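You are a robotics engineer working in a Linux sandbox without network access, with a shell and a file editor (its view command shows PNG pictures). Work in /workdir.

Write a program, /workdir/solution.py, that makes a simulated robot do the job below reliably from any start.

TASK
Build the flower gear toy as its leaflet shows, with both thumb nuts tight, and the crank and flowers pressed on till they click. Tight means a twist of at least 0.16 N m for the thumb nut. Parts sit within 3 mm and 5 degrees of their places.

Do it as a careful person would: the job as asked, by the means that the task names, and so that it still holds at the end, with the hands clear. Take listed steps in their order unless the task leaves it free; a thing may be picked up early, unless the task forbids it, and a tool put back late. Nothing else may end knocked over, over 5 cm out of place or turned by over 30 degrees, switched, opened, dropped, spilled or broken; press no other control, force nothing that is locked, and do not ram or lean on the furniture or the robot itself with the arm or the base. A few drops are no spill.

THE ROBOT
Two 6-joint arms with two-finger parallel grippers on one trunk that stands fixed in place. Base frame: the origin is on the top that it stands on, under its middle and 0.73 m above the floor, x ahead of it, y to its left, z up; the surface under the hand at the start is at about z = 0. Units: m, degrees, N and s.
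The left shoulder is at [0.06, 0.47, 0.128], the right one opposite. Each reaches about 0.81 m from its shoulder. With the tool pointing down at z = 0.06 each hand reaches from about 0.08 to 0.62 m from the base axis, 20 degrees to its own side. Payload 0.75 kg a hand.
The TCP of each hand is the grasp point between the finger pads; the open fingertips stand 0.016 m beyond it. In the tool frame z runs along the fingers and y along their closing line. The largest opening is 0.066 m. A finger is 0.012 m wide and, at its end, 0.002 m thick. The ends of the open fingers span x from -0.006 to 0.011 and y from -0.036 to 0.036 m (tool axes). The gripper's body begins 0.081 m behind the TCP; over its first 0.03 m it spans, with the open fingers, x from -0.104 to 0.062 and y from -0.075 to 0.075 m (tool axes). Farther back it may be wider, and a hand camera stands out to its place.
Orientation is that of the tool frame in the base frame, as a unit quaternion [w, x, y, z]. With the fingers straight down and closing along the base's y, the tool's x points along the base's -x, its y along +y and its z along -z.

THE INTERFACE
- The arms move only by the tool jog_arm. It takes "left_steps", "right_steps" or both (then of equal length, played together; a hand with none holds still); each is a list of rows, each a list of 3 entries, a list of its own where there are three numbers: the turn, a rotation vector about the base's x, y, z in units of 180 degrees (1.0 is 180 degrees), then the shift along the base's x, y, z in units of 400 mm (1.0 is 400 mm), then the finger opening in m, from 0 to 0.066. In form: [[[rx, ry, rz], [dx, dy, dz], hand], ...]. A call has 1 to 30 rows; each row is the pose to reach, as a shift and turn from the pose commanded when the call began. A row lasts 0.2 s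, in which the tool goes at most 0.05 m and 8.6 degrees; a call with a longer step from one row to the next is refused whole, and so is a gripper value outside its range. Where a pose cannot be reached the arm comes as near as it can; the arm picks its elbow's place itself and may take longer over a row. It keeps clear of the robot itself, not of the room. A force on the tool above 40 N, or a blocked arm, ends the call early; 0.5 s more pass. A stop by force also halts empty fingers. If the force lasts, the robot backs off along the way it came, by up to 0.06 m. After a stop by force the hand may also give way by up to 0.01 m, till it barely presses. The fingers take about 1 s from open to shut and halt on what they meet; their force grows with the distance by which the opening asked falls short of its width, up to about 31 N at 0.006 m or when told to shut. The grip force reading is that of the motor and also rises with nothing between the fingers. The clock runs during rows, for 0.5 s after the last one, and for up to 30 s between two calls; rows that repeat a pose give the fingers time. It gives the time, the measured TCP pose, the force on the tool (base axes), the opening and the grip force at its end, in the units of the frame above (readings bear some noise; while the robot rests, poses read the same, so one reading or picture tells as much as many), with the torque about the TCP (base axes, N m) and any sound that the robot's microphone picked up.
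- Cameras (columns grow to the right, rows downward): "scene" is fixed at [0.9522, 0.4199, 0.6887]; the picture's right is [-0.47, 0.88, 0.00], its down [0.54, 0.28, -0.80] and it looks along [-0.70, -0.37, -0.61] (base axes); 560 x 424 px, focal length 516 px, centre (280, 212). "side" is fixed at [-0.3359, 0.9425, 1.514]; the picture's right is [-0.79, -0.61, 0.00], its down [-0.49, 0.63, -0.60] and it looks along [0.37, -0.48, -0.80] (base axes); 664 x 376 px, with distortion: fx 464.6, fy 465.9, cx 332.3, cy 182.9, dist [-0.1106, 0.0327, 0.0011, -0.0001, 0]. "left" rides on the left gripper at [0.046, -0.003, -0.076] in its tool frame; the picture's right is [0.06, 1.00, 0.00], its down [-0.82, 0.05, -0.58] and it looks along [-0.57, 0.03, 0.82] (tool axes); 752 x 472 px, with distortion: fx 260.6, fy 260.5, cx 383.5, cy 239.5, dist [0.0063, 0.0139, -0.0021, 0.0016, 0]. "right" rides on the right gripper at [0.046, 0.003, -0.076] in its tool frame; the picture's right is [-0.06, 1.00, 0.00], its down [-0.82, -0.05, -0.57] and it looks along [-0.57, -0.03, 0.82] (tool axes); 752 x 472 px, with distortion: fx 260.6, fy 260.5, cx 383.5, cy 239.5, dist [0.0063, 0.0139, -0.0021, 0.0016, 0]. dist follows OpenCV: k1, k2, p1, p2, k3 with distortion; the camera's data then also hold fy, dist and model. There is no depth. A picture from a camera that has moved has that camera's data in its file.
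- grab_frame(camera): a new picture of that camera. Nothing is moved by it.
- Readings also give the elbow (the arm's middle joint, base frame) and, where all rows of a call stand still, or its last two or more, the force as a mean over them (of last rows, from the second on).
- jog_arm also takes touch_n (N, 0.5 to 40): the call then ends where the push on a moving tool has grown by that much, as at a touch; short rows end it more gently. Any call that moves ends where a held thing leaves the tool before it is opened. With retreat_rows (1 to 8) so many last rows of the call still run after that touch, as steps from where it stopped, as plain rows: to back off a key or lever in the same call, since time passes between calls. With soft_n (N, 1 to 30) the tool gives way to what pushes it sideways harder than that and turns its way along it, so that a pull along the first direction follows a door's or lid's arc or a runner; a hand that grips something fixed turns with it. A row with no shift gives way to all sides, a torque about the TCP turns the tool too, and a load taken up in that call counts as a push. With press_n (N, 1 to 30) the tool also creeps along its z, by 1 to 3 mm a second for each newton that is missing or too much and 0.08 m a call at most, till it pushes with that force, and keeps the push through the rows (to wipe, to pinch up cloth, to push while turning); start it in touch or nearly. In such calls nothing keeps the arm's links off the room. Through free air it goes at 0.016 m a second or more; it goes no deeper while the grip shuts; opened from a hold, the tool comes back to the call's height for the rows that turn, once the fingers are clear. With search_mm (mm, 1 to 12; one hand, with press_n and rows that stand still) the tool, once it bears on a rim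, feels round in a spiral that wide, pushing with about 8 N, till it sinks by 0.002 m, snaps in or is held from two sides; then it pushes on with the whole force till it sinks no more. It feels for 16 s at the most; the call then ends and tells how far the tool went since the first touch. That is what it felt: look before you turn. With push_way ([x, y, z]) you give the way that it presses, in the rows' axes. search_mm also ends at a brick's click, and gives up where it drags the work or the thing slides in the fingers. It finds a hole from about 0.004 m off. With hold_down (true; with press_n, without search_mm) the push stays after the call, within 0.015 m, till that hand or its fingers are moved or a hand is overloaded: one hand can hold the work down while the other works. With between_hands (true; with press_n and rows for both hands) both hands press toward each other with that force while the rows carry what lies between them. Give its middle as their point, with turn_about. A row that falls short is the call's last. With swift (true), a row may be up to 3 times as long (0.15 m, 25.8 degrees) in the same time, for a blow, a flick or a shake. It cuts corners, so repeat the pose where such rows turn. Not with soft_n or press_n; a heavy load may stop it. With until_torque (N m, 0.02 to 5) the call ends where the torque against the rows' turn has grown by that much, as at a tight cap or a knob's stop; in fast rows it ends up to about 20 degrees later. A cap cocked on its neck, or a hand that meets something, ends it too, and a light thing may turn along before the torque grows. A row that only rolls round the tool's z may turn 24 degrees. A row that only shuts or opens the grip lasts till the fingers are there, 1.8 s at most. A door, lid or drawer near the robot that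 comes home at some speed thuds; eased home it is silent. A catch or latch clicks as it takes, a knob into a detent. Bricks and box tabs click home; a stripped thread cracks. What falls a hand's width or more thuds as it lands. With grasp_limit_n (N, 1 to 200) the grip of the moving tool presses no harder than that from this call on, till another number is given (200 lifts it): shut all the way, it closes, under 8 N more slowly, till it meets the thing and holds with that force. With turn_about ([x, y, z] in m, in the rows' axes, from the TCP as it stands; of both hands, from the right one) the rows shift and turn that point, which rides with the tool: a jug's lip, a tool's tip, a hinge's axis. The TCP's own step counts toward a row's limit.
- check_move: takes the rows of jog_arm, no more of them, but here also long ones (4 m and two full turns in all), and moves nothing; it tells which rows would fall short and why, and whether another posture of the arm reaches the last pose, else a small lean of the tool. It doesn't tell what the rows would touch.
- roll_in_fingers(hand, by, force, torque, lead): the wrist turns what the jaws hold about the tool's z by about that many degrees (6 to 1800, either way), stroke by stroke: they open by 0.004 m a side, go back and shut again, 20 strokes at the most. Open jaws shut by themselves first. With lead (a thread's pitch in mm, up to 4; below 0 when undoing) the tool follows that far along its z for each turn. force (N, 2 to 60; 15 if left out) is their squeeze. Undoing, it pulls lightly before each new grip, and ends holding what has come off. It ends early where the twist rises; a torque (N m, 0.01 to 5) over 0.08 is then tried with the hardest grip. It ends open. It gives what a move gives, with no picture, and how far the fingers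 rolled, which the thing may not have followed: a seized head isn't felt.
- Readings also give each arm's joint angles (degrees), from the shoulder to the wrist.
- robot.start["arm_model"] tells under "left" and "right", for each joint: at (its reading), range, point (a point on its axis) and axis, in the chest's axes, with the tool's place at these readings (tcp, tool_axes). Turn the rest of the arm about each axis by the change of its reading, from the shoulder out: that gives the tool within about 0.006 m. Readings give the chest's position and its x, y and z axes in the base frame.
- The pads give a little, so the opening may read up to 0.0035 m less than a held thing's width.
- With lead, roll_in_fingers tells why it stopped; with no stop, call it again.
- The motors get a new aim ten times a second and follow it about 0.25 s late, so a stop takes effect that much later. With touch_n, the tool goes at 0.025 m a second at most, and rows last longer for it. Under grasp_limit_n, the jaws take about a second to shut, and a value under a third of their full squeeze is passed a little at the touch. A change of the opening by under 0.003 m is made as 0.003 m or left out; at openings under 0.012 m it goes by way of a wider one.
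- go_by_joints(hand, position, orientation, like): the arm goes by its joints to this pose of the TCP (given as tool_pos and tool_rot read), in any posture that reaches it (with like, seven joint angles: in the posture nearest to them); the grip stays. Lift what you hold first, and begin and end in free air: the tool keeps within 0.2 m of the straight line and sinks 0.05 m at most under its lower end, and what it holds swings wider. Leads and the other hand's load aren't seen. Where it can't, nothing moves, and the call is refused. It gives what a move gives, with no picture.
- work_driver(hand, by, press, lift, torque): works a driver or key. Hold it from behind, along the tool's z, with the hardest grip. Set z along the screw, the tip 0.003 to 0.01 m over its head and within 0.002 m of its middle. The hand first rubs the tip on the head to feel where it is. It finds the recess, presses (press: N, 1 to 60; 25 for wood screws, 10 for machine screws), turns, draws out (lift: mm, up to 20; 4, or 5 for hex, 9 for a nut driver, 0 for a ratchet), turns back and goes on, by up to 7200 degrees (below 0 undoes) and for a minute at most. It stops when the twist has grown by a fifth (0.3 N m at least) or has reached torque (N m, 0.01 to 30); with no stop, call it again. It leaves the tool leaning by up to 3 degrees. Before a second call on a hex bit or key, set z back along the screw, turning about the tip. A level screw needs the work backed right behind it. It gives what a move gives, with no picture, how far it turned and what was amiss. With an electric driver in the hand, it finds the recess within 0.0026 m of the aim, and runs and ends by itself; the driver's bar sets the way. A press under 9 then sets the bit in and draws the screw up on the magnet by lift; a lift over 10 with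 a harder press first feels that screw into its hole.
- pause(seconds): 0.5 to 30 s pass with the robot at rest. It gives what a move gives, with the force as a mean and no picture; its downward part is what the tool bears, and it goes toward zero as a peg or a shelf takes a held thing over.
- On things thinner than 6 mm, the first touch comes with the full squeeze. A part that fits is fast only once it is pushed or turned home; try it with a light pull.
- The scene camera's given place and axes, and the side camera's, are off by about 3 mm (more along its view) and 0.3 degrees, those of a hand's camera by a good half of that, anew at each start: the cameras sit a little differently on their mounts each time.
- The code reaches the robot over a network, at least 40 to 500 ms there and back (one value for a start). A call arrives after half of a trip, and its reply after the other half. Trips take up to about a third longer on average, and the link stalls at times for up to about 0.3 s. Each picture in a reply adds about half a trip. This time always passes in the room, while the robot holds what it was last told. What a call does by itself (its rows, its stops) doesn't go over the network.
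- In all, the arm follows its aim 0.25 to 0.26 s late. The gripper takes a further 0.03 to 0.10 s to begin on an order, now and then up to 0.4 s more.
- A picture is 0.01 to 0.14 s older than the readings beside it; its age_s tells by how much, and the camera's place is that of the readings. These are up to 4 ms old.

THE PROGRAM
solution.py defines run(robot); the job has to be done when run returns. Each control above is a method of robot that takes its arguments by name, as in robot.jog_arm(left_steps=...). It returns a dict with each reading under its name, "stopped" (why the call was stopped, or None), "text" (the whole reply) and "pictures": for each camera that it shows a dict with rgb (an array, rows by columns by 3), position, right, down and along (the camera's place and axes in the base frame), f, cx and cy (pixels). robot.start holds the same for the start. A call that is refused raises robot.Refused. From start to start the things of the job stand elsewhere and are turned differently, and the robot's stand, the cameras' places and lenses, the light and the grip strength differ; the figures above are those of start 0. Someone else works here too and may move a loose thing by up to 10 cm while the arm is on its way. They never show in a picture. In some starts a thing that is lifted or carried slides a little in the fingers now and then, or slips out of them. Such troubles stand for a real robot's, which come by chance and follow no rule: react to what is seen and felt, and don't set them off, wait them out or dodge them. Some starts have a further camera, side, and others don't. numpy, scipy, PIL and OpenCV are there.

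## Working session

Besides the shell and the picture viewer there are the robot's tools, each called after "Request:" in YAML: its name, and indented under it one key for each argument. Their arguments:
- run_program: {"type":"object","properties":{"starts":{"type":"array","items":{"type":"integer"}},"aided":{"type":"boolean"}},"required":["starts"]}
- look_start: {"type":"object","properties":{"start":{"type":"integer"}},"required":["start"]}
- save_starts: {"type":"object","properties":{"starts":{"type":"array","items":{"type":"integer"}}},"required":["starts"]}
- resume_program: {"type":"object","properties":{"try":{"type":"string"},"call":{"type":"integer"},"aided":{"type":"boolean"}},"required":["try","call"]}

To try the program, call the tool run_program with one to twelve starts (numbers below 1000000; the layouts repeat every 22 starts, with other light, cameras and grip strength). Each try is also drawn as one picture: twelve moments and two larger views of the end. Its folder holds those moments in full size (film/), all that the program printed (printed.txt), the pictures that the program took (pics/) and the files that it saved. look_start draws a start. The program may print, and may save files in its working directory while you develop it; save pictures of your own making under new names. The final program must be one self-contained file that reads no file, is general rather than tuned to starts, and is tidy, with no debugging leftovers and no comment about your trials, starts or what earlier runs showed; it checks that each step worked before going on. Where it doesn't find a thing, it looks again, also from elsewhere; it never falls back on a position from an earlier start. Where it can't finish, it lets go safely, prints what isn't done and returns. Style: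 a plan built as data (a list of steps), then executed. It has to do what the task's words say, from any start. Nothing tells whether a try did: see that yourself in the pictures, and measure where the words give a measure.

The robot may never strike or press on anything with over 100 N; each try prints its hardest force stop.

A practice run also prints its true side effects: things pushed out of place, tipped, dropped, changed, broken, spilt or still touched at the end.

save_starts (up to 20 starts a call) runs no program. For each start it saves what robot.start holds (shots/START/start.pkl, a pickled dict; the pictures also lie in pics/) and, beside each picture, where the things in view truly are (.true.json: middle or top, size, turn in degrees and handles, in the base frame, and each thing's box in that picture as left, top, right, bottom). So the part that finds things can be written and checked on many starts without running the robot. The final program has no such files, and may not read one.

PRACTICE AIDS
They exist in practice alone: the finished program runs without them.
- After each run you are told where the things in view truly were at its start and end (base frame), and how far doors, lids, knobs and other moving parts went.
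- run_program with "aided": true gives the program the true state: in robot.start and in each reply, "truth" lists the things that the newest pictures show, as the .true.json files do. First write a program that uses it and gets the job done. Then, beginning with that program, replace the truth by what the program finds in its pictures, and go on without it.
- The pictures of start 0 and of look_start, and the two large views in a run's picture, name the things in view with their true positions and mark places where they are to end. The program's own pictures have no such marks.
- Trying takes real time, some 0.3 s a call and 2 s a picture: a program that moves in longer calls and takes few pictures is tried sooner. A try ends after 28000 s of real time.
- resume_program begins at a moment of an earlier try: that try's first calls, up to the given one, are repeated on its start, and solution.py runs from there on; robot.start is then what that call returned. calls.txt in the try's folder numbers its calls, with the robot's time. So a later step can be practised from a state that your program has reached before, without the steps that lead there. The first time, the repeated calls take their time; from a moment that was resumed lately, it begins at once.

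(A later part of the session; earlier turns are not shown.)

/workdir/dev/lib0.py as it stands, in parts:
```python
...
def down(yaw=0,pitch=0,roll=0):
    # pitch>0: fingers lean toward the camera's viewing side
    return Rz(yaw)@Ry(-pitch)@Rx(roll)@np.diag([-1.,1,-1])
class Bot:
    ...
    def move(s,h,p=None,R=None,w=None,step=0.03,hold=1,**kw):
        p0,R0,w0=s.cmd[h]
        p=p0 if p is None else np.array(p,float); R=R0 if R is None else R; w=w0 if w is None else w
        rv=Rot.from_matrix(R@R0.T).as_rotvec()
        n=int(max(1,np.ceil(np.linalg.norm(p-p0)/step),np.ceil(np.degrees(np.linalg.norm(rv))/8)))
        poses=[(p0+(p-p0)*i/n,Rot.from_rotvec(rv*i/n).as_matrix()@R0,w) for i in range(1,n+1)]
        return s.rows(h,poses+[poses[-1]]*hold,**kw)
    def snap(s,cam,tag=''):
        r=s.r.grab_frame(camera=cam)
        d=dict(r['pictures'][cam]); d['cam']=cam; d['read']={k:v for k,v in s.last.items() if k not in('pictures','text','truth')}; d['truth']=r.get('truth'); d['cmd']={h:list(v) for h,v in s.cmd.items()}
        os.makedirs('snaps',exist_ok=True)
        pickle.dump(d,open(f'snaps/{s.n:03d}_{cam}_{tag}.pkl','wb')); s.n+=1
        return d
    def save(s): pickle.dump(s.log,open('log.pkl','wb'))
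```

Request:
run_program:
  starts: [0]
  aided: true

```text
start 0: the program ran to its end; ended at 96 s after 87 calls; force stops 0; side effects: none; picture: runs/005_start0/film.png
truly, at the start (base frame, m): gear toy base middle [0.283, -0.021, 0.027], turned -92.0 degrees; steel axle middle [0.225, 0.37, 0.022], turned -90.0 degrees; green hub gear middle [0.282, 0.22, 0.034], turned 115.0 degrees; steel axle middle [0.225, 0.33, 0.022], turned -90.0 degrees; red hub gear middle [0.41, 0.419, 0.031], turned -84.0 degrees; steel axle middle [0.225, 0.29, 0.022], turned -90.0 degrees; yellow hub gear middle [0.32, 0.391, 0.034], turned -133.0 degrees; steel axle middle [0.225, 0.25, 0.022], turned -90.0 degrees; blue hub gear middle [0.38, 0.215, 0.034], turned -39.0 degrees; steel axle middle [0.225, 0.21, 0.022], turned -90.0 degrees; pink hub gear middle [0.376, 0.305, 0.034], turned -134.0 degrees; bridge strip middle [0.403, -0.043, 0.018], turned -89.0 degrees; gift sign middle [0.235, -0.4, 0.026], turned -90.0 degrees; green crank middle [0.282, -0.345, 0.025], turned -24.0 degrees; red flower middle [0.328, -0.25, 0.028], turned -172.0 degrees; yellow flower middle [0.412, -0.294, 0.028], turned -161.0 degrees
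truly, at the end (base frame, m): gear toy base middle [0.283, -0.021, 0.027], turned -92.0 degrees; steel axle middle [0.225, 0.37, 0.022], turned -90.0 degrees; green hub gear middle [0.282, 0.22, 0.034], turned 115.0 degrees; steel axle middle [0.225, 0.33, 0.022], turned -90.0 degrees; red hub gear middle [0.41, 0.419, 0.031], turned -84.0 degrees; steel axle middle [0.225, 0.29, 0.022], turned -90.0 degrees; yellow hub gear middle [0.32, 0.391, 0.034], turned -133.0 degrees; steel axle middle [0.225, 0.25, 0.022], turned -90.0 degrees; blue hub gear middle [0.38, 0.215, 0.034], turned -39.0 degrees; steel axle middle [0.225, 0.21, 0.022], turned -90.0 degrees; pink hub gear middle [0.376, 0.305, 0.034], turned -134.0 degrees; bridge strip middle [0.403, -0.043, 0.018], turned -89.0 degrees; gift sign middle [0.235, -0.4, 0.026], turned -90.0 degrees; green crank middle [0.282, -0.345, 0.025], turned -24.0 degrees; red flower middle [0.328, -0.25, 0.028], turned -172.0 degrees; yellow flower middle [0.412, -0.294, 0.028], turned -161.0 degrees
```

```bash
cd /workdir; cat > dev/mont.py <<'E'
import sys,glob,pickle,cv2,numpy as np
def mont(ims,cols,out,labels=None):
    ims=[np.ascontiguousarray(i) for i in ims]
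    h=max(i.shape[0] for i in ims); w=max(i.shape[1] for i in ims)
    rows=(len(ims)+cols-1)//cols
    M=np.zeros((rows*h,cols*w,3),np.uint8)
    for k,i in enumerate(ims):
        i=i.copy()
        if labels: cv2.putText(i,str(labels[k]),(3,14),0,0.5,(255,0,255),1)
        M[k//cols*h:k//cols*h+i.shape[0],k%cols*w:k%cols*w+i.shape[1]]=i
    cv2.imwrite(out,M[...,::-1])
def load(run,i): return pickle.load(open(glob.glob(f'/workdir/runs/{run}*/snaps/{i:03d}_*')[0],'rb'))
if __name__=='__main__':
    run=sys.argv[1]; idx=eval(sys.argv[2]); cols=int(sys.argv[3]); crop=eval(sys.argv[4]) if len(sys.argv)>4 else (0,0,752,472); sc=float(sys.argv[5]) if len(sys.argv)>5 else 1
    ims=[load(run,i)['rgb'][crop[1]:crop[3],crop[0]:crop[2]] for i in idx]
    if sc!=1: ims=[cv2.resize(i,None,fx=sc,fy=sc,interpolation=cv2.INTER_CUBIC if sc>1 else cv2.INTER_AREA) for i in ims]
    mont(ims,cols,'/workdir/tmp/a.png',list(idx))
E
python3 dev/mont.py 005 "range(0,6)" 2; python3 - <<'E'
import cv2
a=cv2.imread('/workdir/tmp/a.png'); cv2.imwrite('/workdir/tmp/b.png',cv2.rotate(a,cv2.ROTATE_180))
E
python3 dev/mont.py 005 "range(6,18)" 2 "(0,0,752,300)"
```

```text
(no output)
```

View /workdir/tmp/b.png

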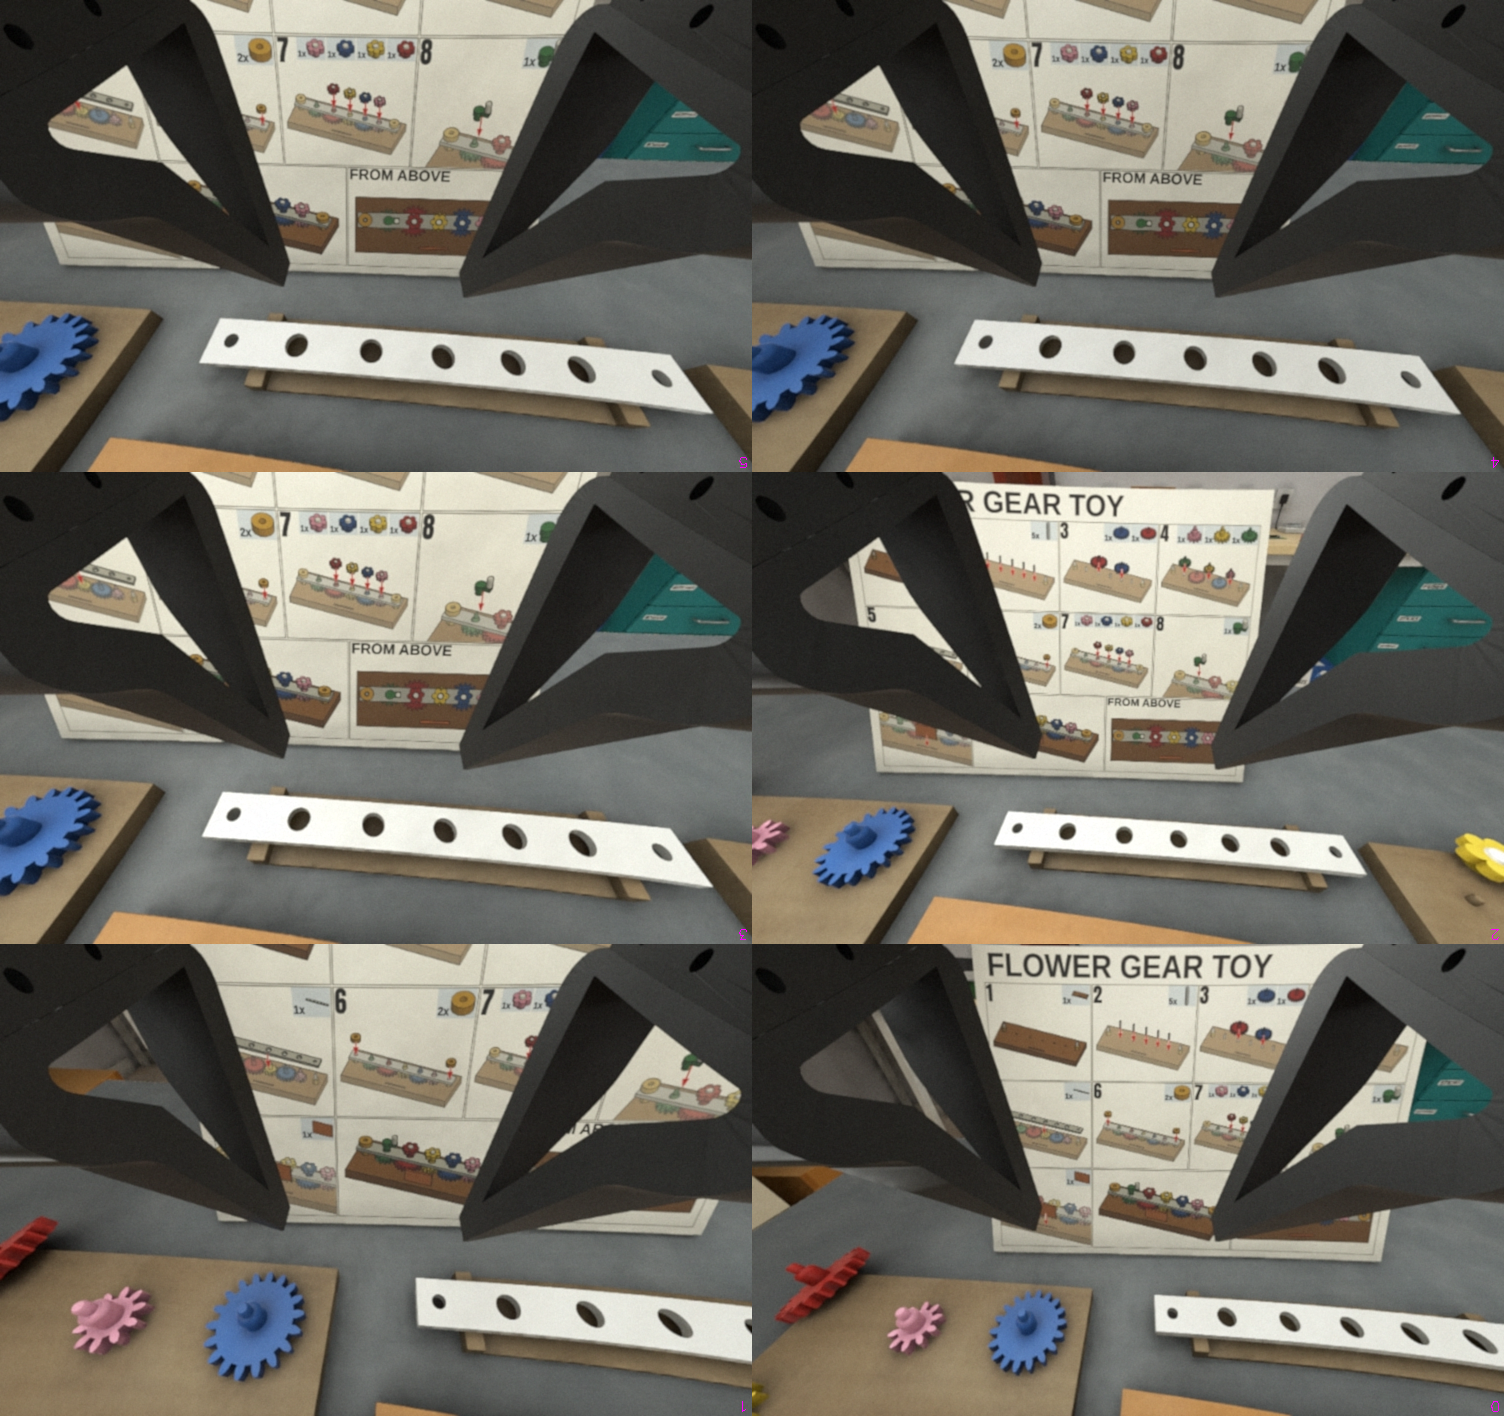

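View /workdir/tmp/a.png

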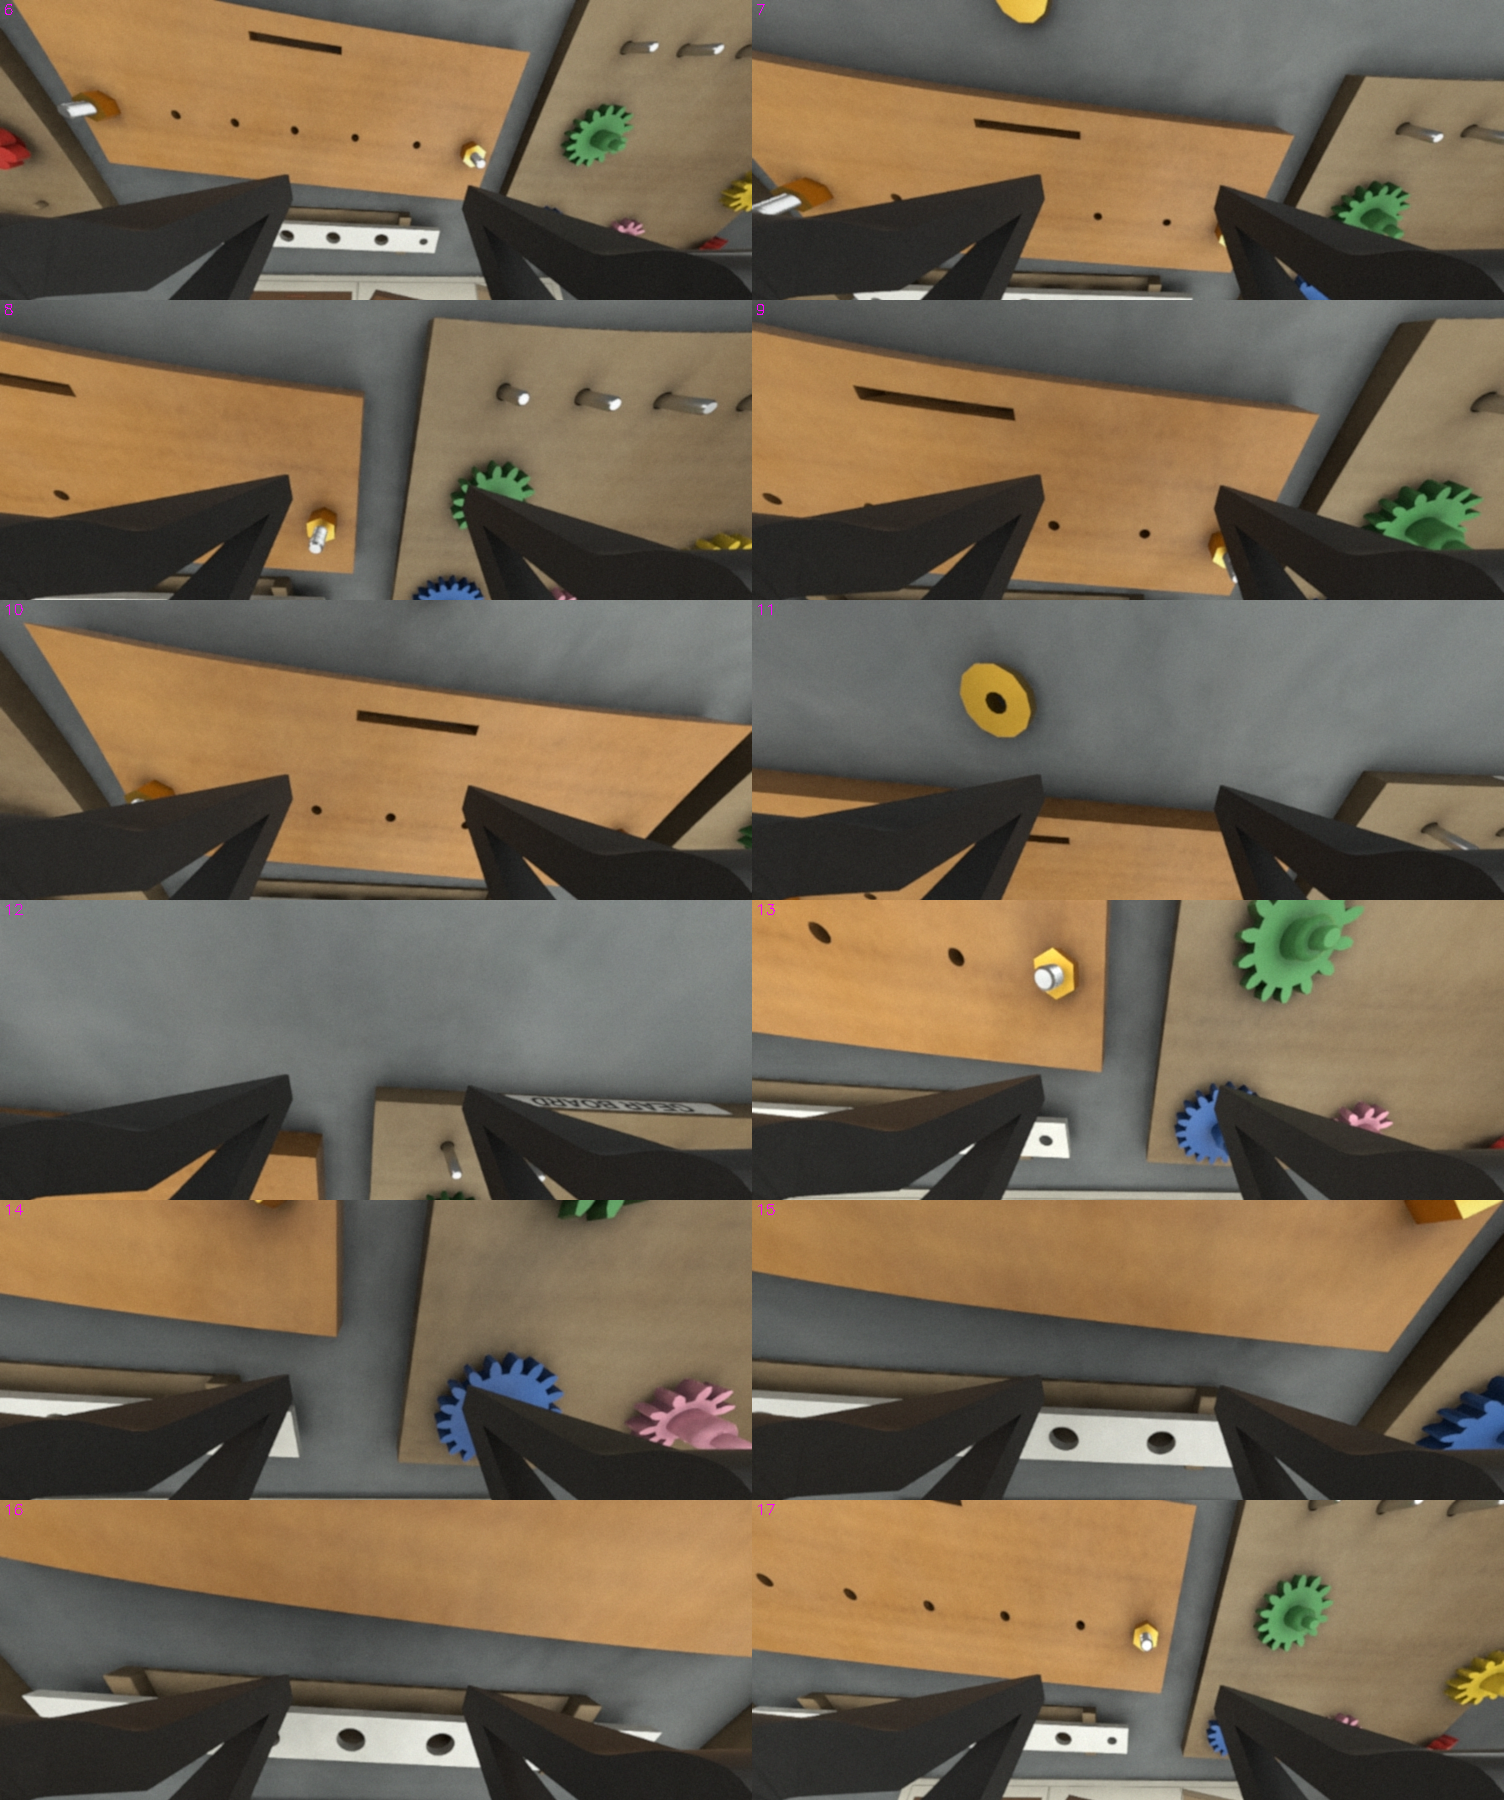

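```bash
cd /workdir; python3 dev/mont.py 005 "range(18,28)" 2 "(150,0,650,300)" 1.5; cp tmp/a.png tmp/b.png;  python3 dev/mont.py 005 "range(28,42)" 3 "(200,0,560,280)" 1.5
```

```text
(no output)
```

View /workdir/tmp/b.png

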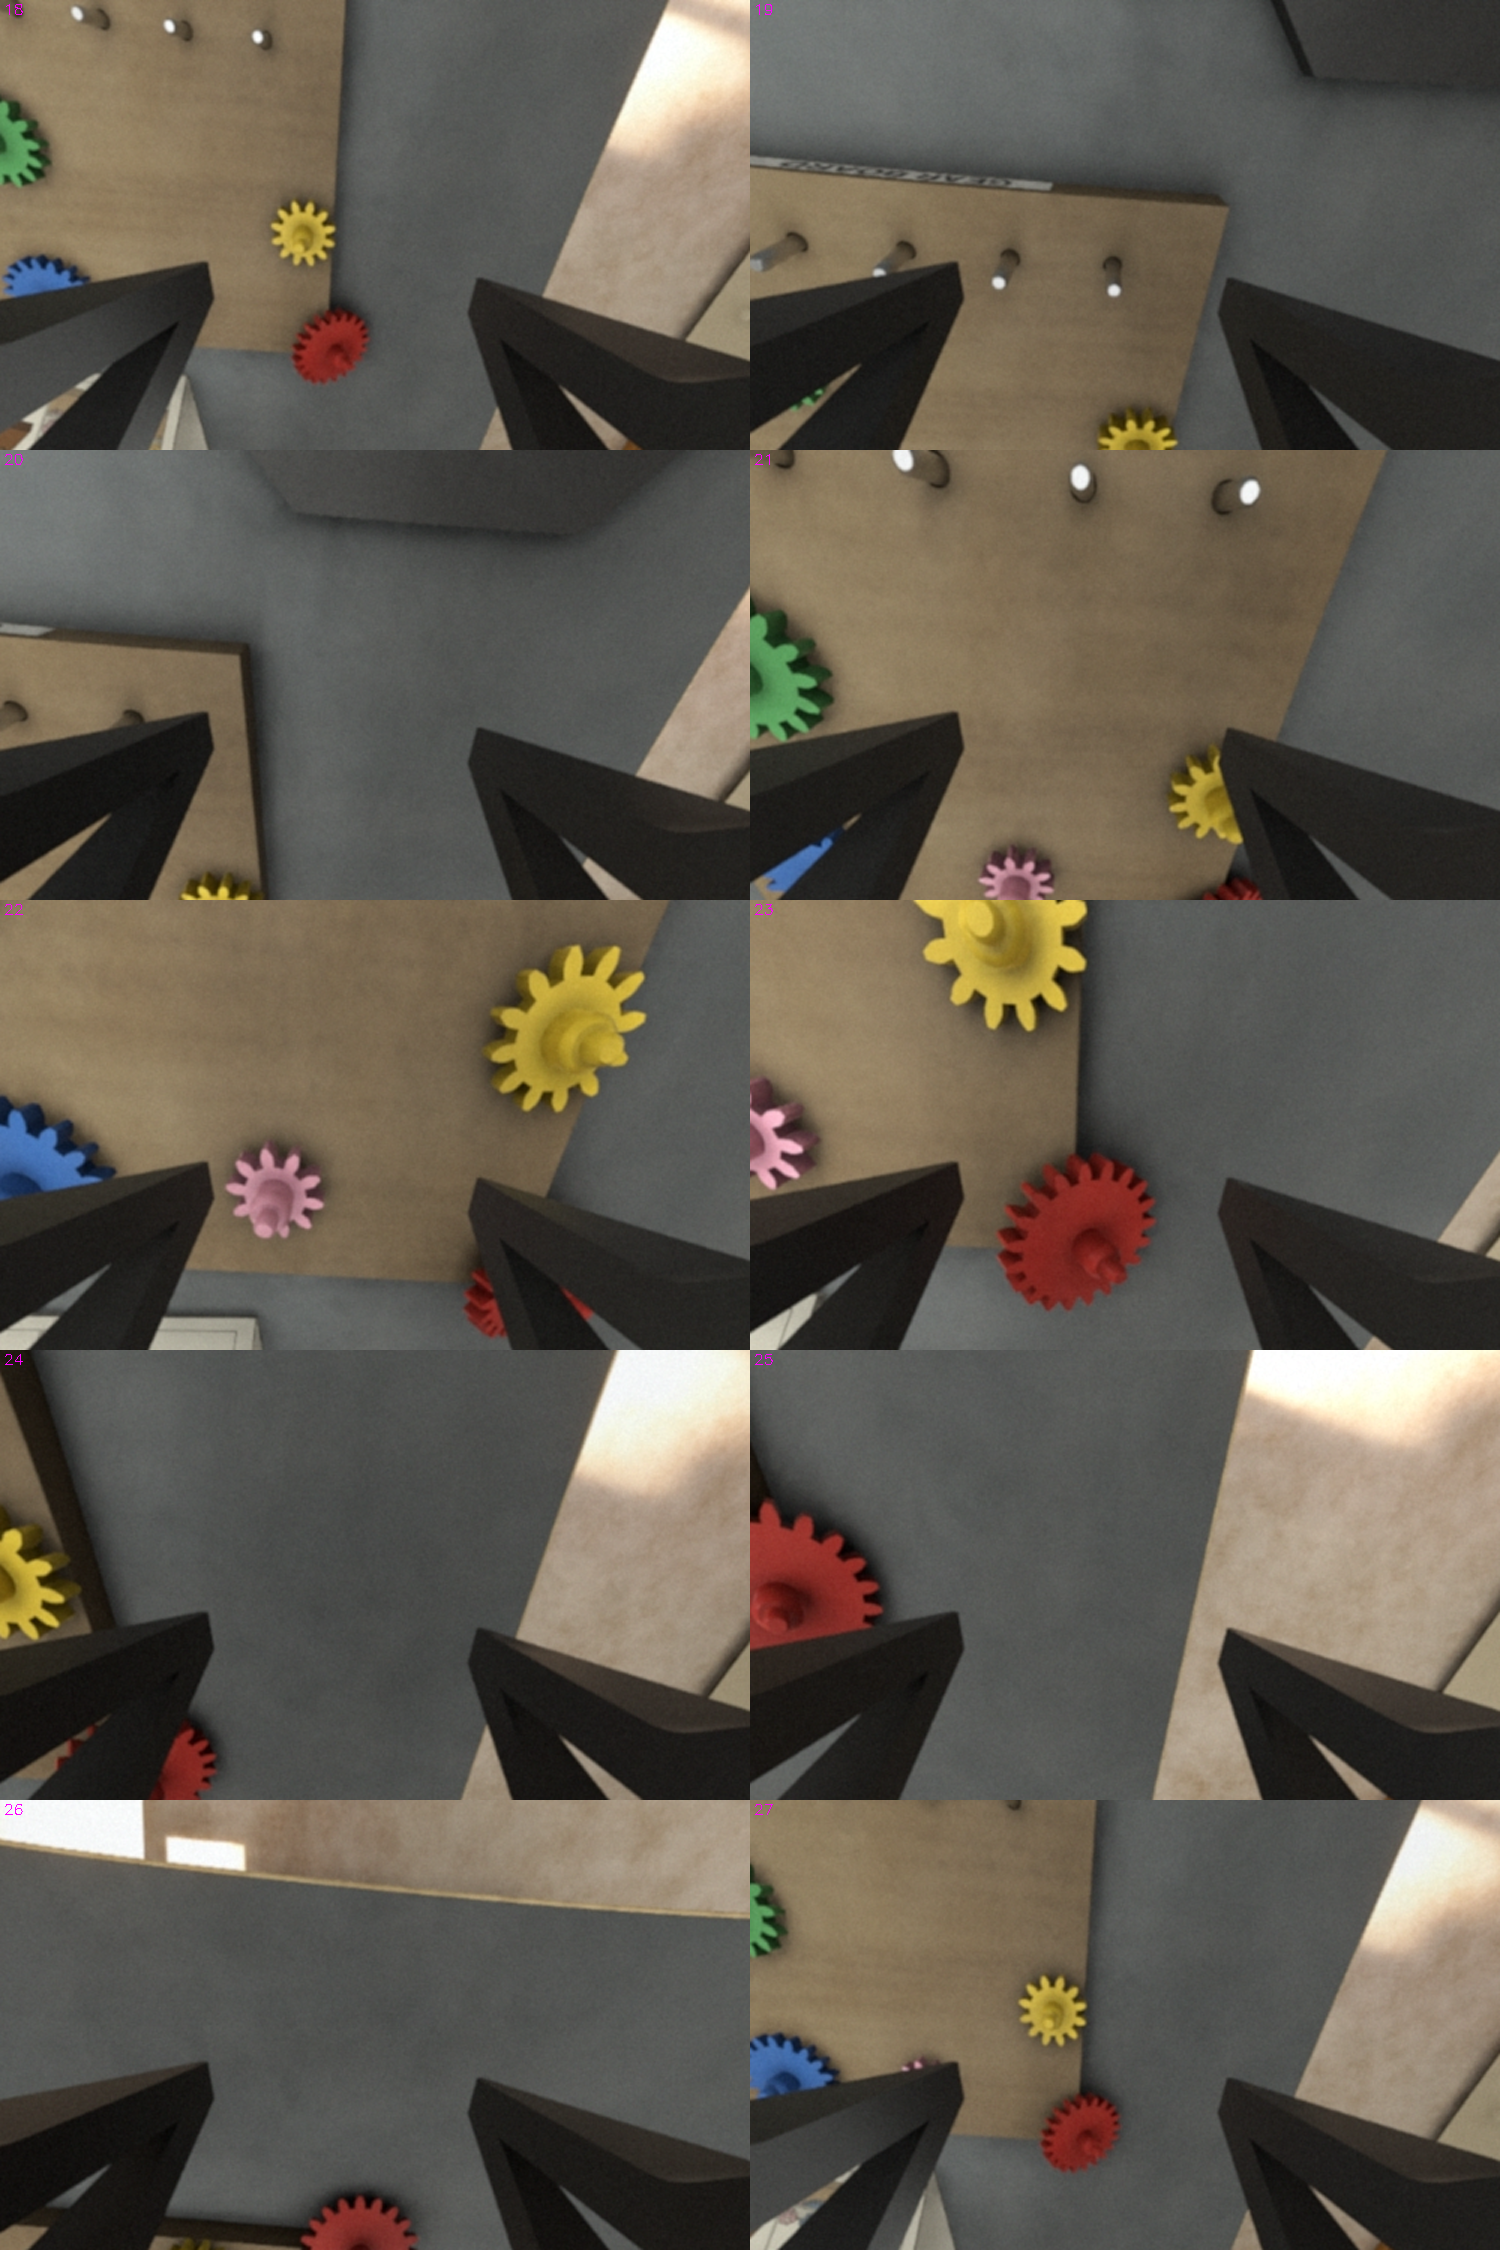

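View /workdir/tmp/a.png

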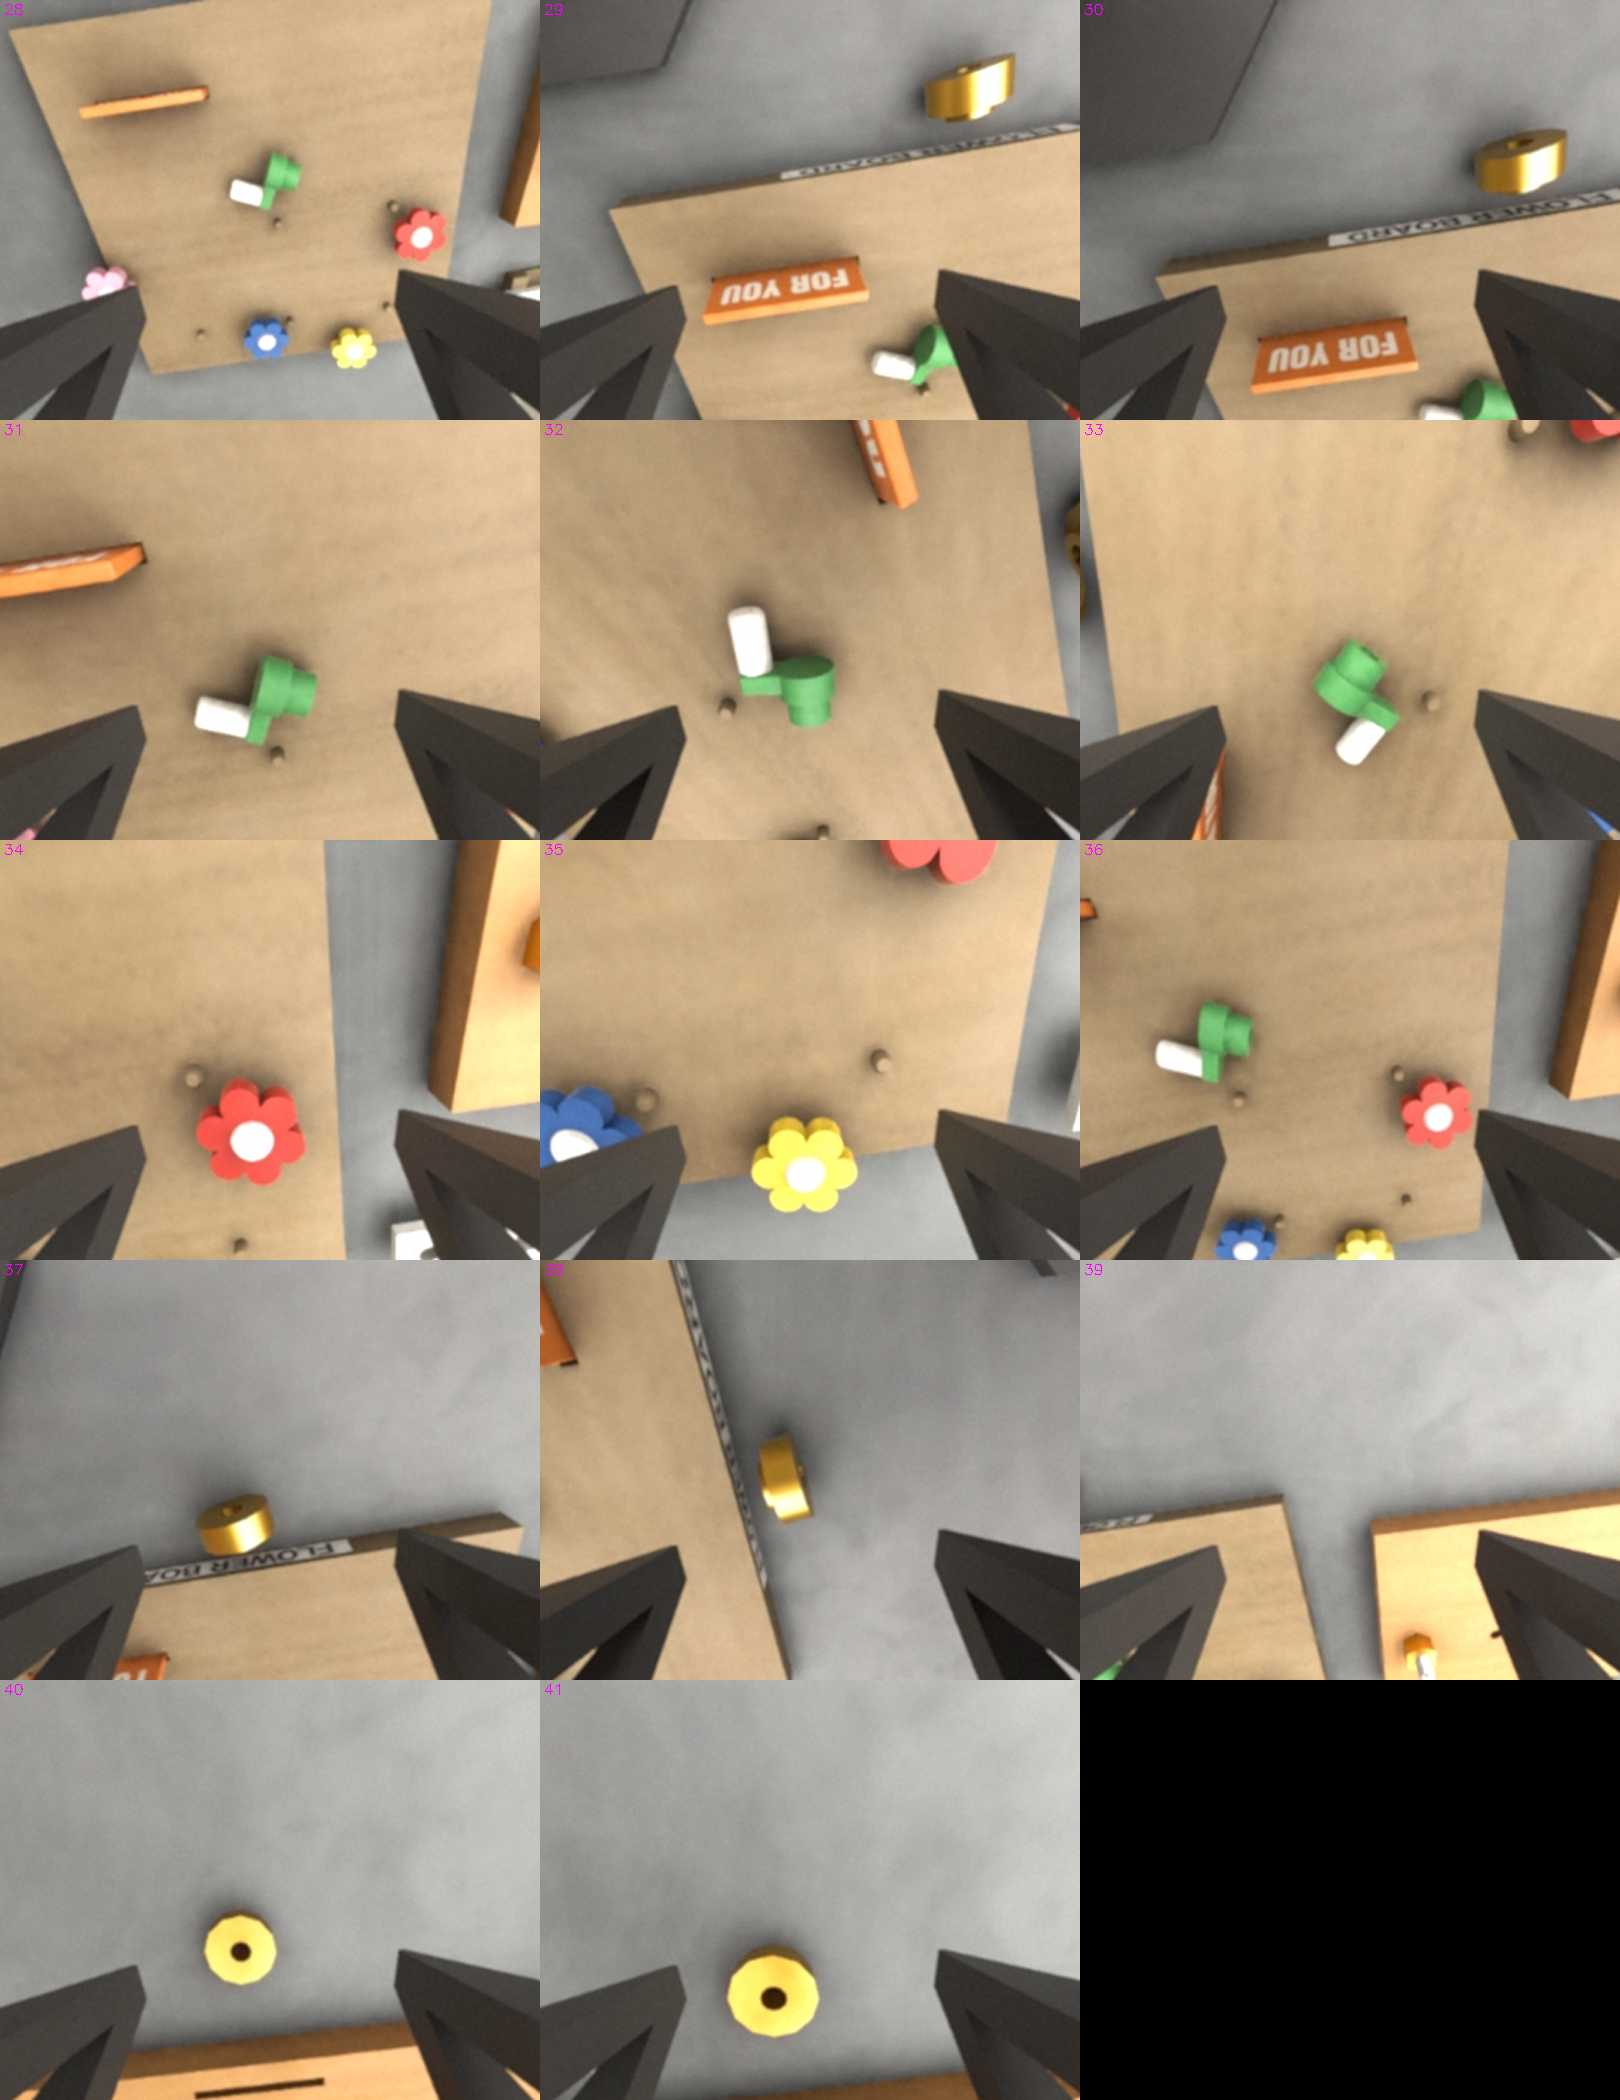

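```bash
cd /workdir; python3 - <<'E'
import sys; sys.path.insert(0,'dev')
from mont import *
ims=[];lab=[]
for s in range(26):
    st=pickle.load(open(f'shots/{s}/start.pkl','rb'))
    p=st['pictures']['right']
    ims.append(cv2.resize(p['rgb'][:int(p['rgb'].shape[0]*0.6)],(376,142),interpolation=cv2.INTER_AREA)); lab.append(s)
    if s<26: print(s,[(c,q['rgb'].shape[:2],q['f'],q['cx'],q['cy'],list(q.get('dist',[]))[:2]) for c,q in st['pictures'].items() if c in('left',)], st['pictures']['scene']['rgb'].shape[:2], st['pictures']['scene']['f'], 'dist' in st['pictures']['scene'])
mont(ims[:24],4,'tmp/a.png',lab)
E
```

```text
0 [('left', (472, 752), 260.6, 383.5, 239.5, [np.float64(0.0063), np.float64(0.0139)])] (424, 560) 515.6 False
1 [('left', (472, 752), 260.6, 383.5, 239.5, [np.float64(0.0063), np.float64(0.0139)])] (424, 560) 467.1 False
2 [('left', (472, 752), 260.6, 383.5, 239.5, [np.float64(0.0063), np.float64(0.0139)])] (424, 560) 451.0 False
3 [('left', (472, 752), 260.6, 383.5, 239.5, [np.float64(0.0063), np.float64(0.0139)])] (424, 560) 464.3 False
4 [('left', (472, 752), 260.6, 383.5, 239.5, [np.float64(0.0063), np.float64(0.0139)])] (424, 560) 582.5 False
5 [('left', (472, 752), 260.6, 383.5, 239.5, [np.float64(0.0063), np.float64(0.0139)])] (424, 560) 582.5 False
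6 [('left', (472, 752), 260.6, 383.5, 239.5, [np.float64(0.0063), np.float64(0.0139)])] (424, 560) 549.3 False
7 [('left', (472, 752), 260.6, 383.5, 239.5, [np.float64(0.0063), np.float64(0.0139)])] (424, 560) 582.5 False
8 [('left', (472, 752), 260.6, 383.5, 239.5, [np.float64(0.0063), np.float64(0.0139)])] (424, 560) 582.5 False
9 [('left', (472, 752), 260.6, 383.5, 239.5, [np.float64(0.0063), np.float64(0.0139)])] (424, 560) 582.5 False
10 [('left', (472, 752), 260.6, 383.5, 239.5, [np.float64(0.0063), np.float64(0.0139)])] (424, 560) 466.6 False
11 [('left', (472, 752), 260.6, 383.5, 239.5, [np.float64(0.0063), np.float64(0.0139)])] (424, 560) 582.5 False
12 [('left', (472, 752), 260.6, 383.5, 239.5, [np.float64(0.0063), np.float64(0.0139)])] (424, 560) 482.4 False
13 [('left', (472, 752), 260.6, 383.5, 239.5, [np.float64(0.0063), np.float64(0.0139)])] (424, 560) 582.5 False
14 [('left', (472, 752), 260.6, 383.5, 239.5, [np.float64(0.0063), np.float64(0.0139)])] (424, 560) 582.5 False
15 [('left', (472, 752), 260.6, 383.5, 239.5, [np.float64(0.0063), np.float64(0.0139)])] (424, 560) 488.9 False
16 [('left', (472, 752), 260.6, 383.5, 239.5, [np.float64(0.0063), np.float64(0.0139)])] (424, 560) 570.8 False
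17 [('left', (472, 752), 260.6, 383.5, 239.5, [np.float64(0.0063), np.float64(0.0139)])] (424, 560) 475.3 False
18 [('left', (472, 752), 260.6, 383.5, 239.5, [np.float64(0.0063), np.float64(0.0139)])] (424, 560) 582.5 False
19 [('left', (472, 752), 260.6, 383.5, 239.5, [np.float64(0.0063), np.float64(0.0139)])] (424, 560) 445.3 False
20 [('left', (472, 752), 260.6, 383.5, 239.5, [np.float64(0.0063), np.float64(0.0139)])] (424, 560) 475.1 False
21 [('left', (472, 752), 260.6, 383.5, 239.5, [np.float64(0.0063), np.float64(0.0139)])] (424, 560) 458.9 False
22 [('left', (472, 752), 260.6, 383.5, 239.5, [np.float64(0.0063), np.float64(0.0139)])] (424, 560) 446.6 False
23 [('left', (472, 752), 260.6, 383.5, 239.5, [np.float64(0.0063), np.float64(0.0139)])] (424, 560) 493.1 False
24 [('left', (472, 752), 260.6, 383.5, 239.5, [np.float64(0.0063), np.float64(0.0139)])] (424, 560) 484.3 False
25 [('left', (472, 752), 260.6, 383.5, 239.5, [np.float64(0.0063), np.float64(0.0139)])] (424, 560) 438.9 False
```

View /workdir/tmp/a.png

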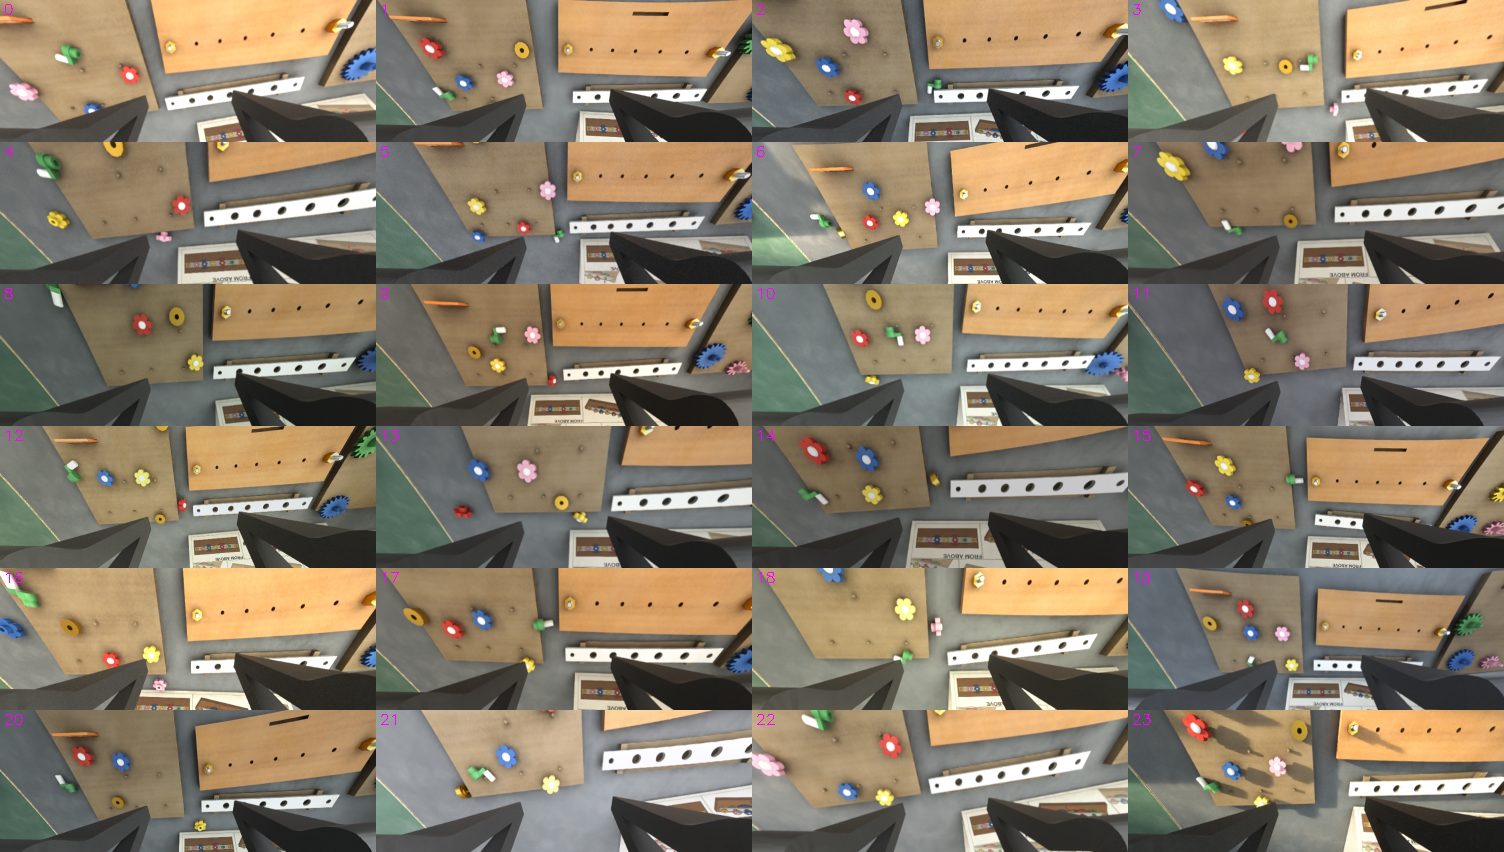

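```bash
cd /workdir; cat > solution.py <<'E'
import sys; sys.path.insert(0,'/workdir/dev')
from lib0 import *
SH={'left':np.array([0.06,0.47,0.128]),'right':np.array([0.06,-0.47,0.128])}
def reach(h,p,R): return np.linalg.norm(np.array(p)-0.1997*R[:,2]-SH[h])
def run(robot):
    b=Bot(robot); rng=np.random.default_rng(1)
    for h,sg in (('left',1),('right',-1)):
        o='right' if h=='left' else 'left'
        b.move(o,[0.28,-0.36*sg,0.2],down())
        b.move(h,[0.28,0.05*sg,0.2],down())
        k=0
        while k<36:
            yaw=rng.uniform(-100,100); pitch=rng.uniform(-20,35); roll=rng.uniform(-15,15)
            R=down(yaw,pitch,roll)
            tgt=np.array([0.29,rng.uniform(-0.12,0.08),0.02])
            d=R@np.array([-np.sin(np.radians(14)),0,np.cos(np.radians(14))])
            c=tgt-d*rng.uniform(0.18,0.28)
            p=c-R@np.array([0.046,0,-0.076])
            if reach(h,p,R)>0.585 or p[2]<0.095 or p[0]>0.33 or p[0]<0.2: continue
            q=b.cmd[h][0].copy()
            b.move(h,p,R); b.snap(h,'cal'); k+=1
        p0=np.array([0.30,0.05*sg,0.10]); R=down(-40*sg,20)
        b.move(h,p0,R); b.snap(h,'step')
        for ax in range(3):
            for d in [1]*6+[-1]*12+[1]*6:
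                p=b.cmd[h][0].copy(); p[ax]+=d*0.001
                b.move(h,p); b.snap(h,'step')
        for k in range(6):
            p=p0+rng.uniform(-0.005,0.005,3)
            poses=[]
            for i in range(14):
                a=0.008*(1-i/14)*(-1)**i
                poses.append((p+a*np.array([1,0,1.]),R,0.066))
            b.rows(h,poses+[(p,R,0.066)]*2); b.snap(h,'dith')
        b.move(h,[0.28,0.05*sg,0.2],down())
    b.save()
E
```

```text
(no output)
```

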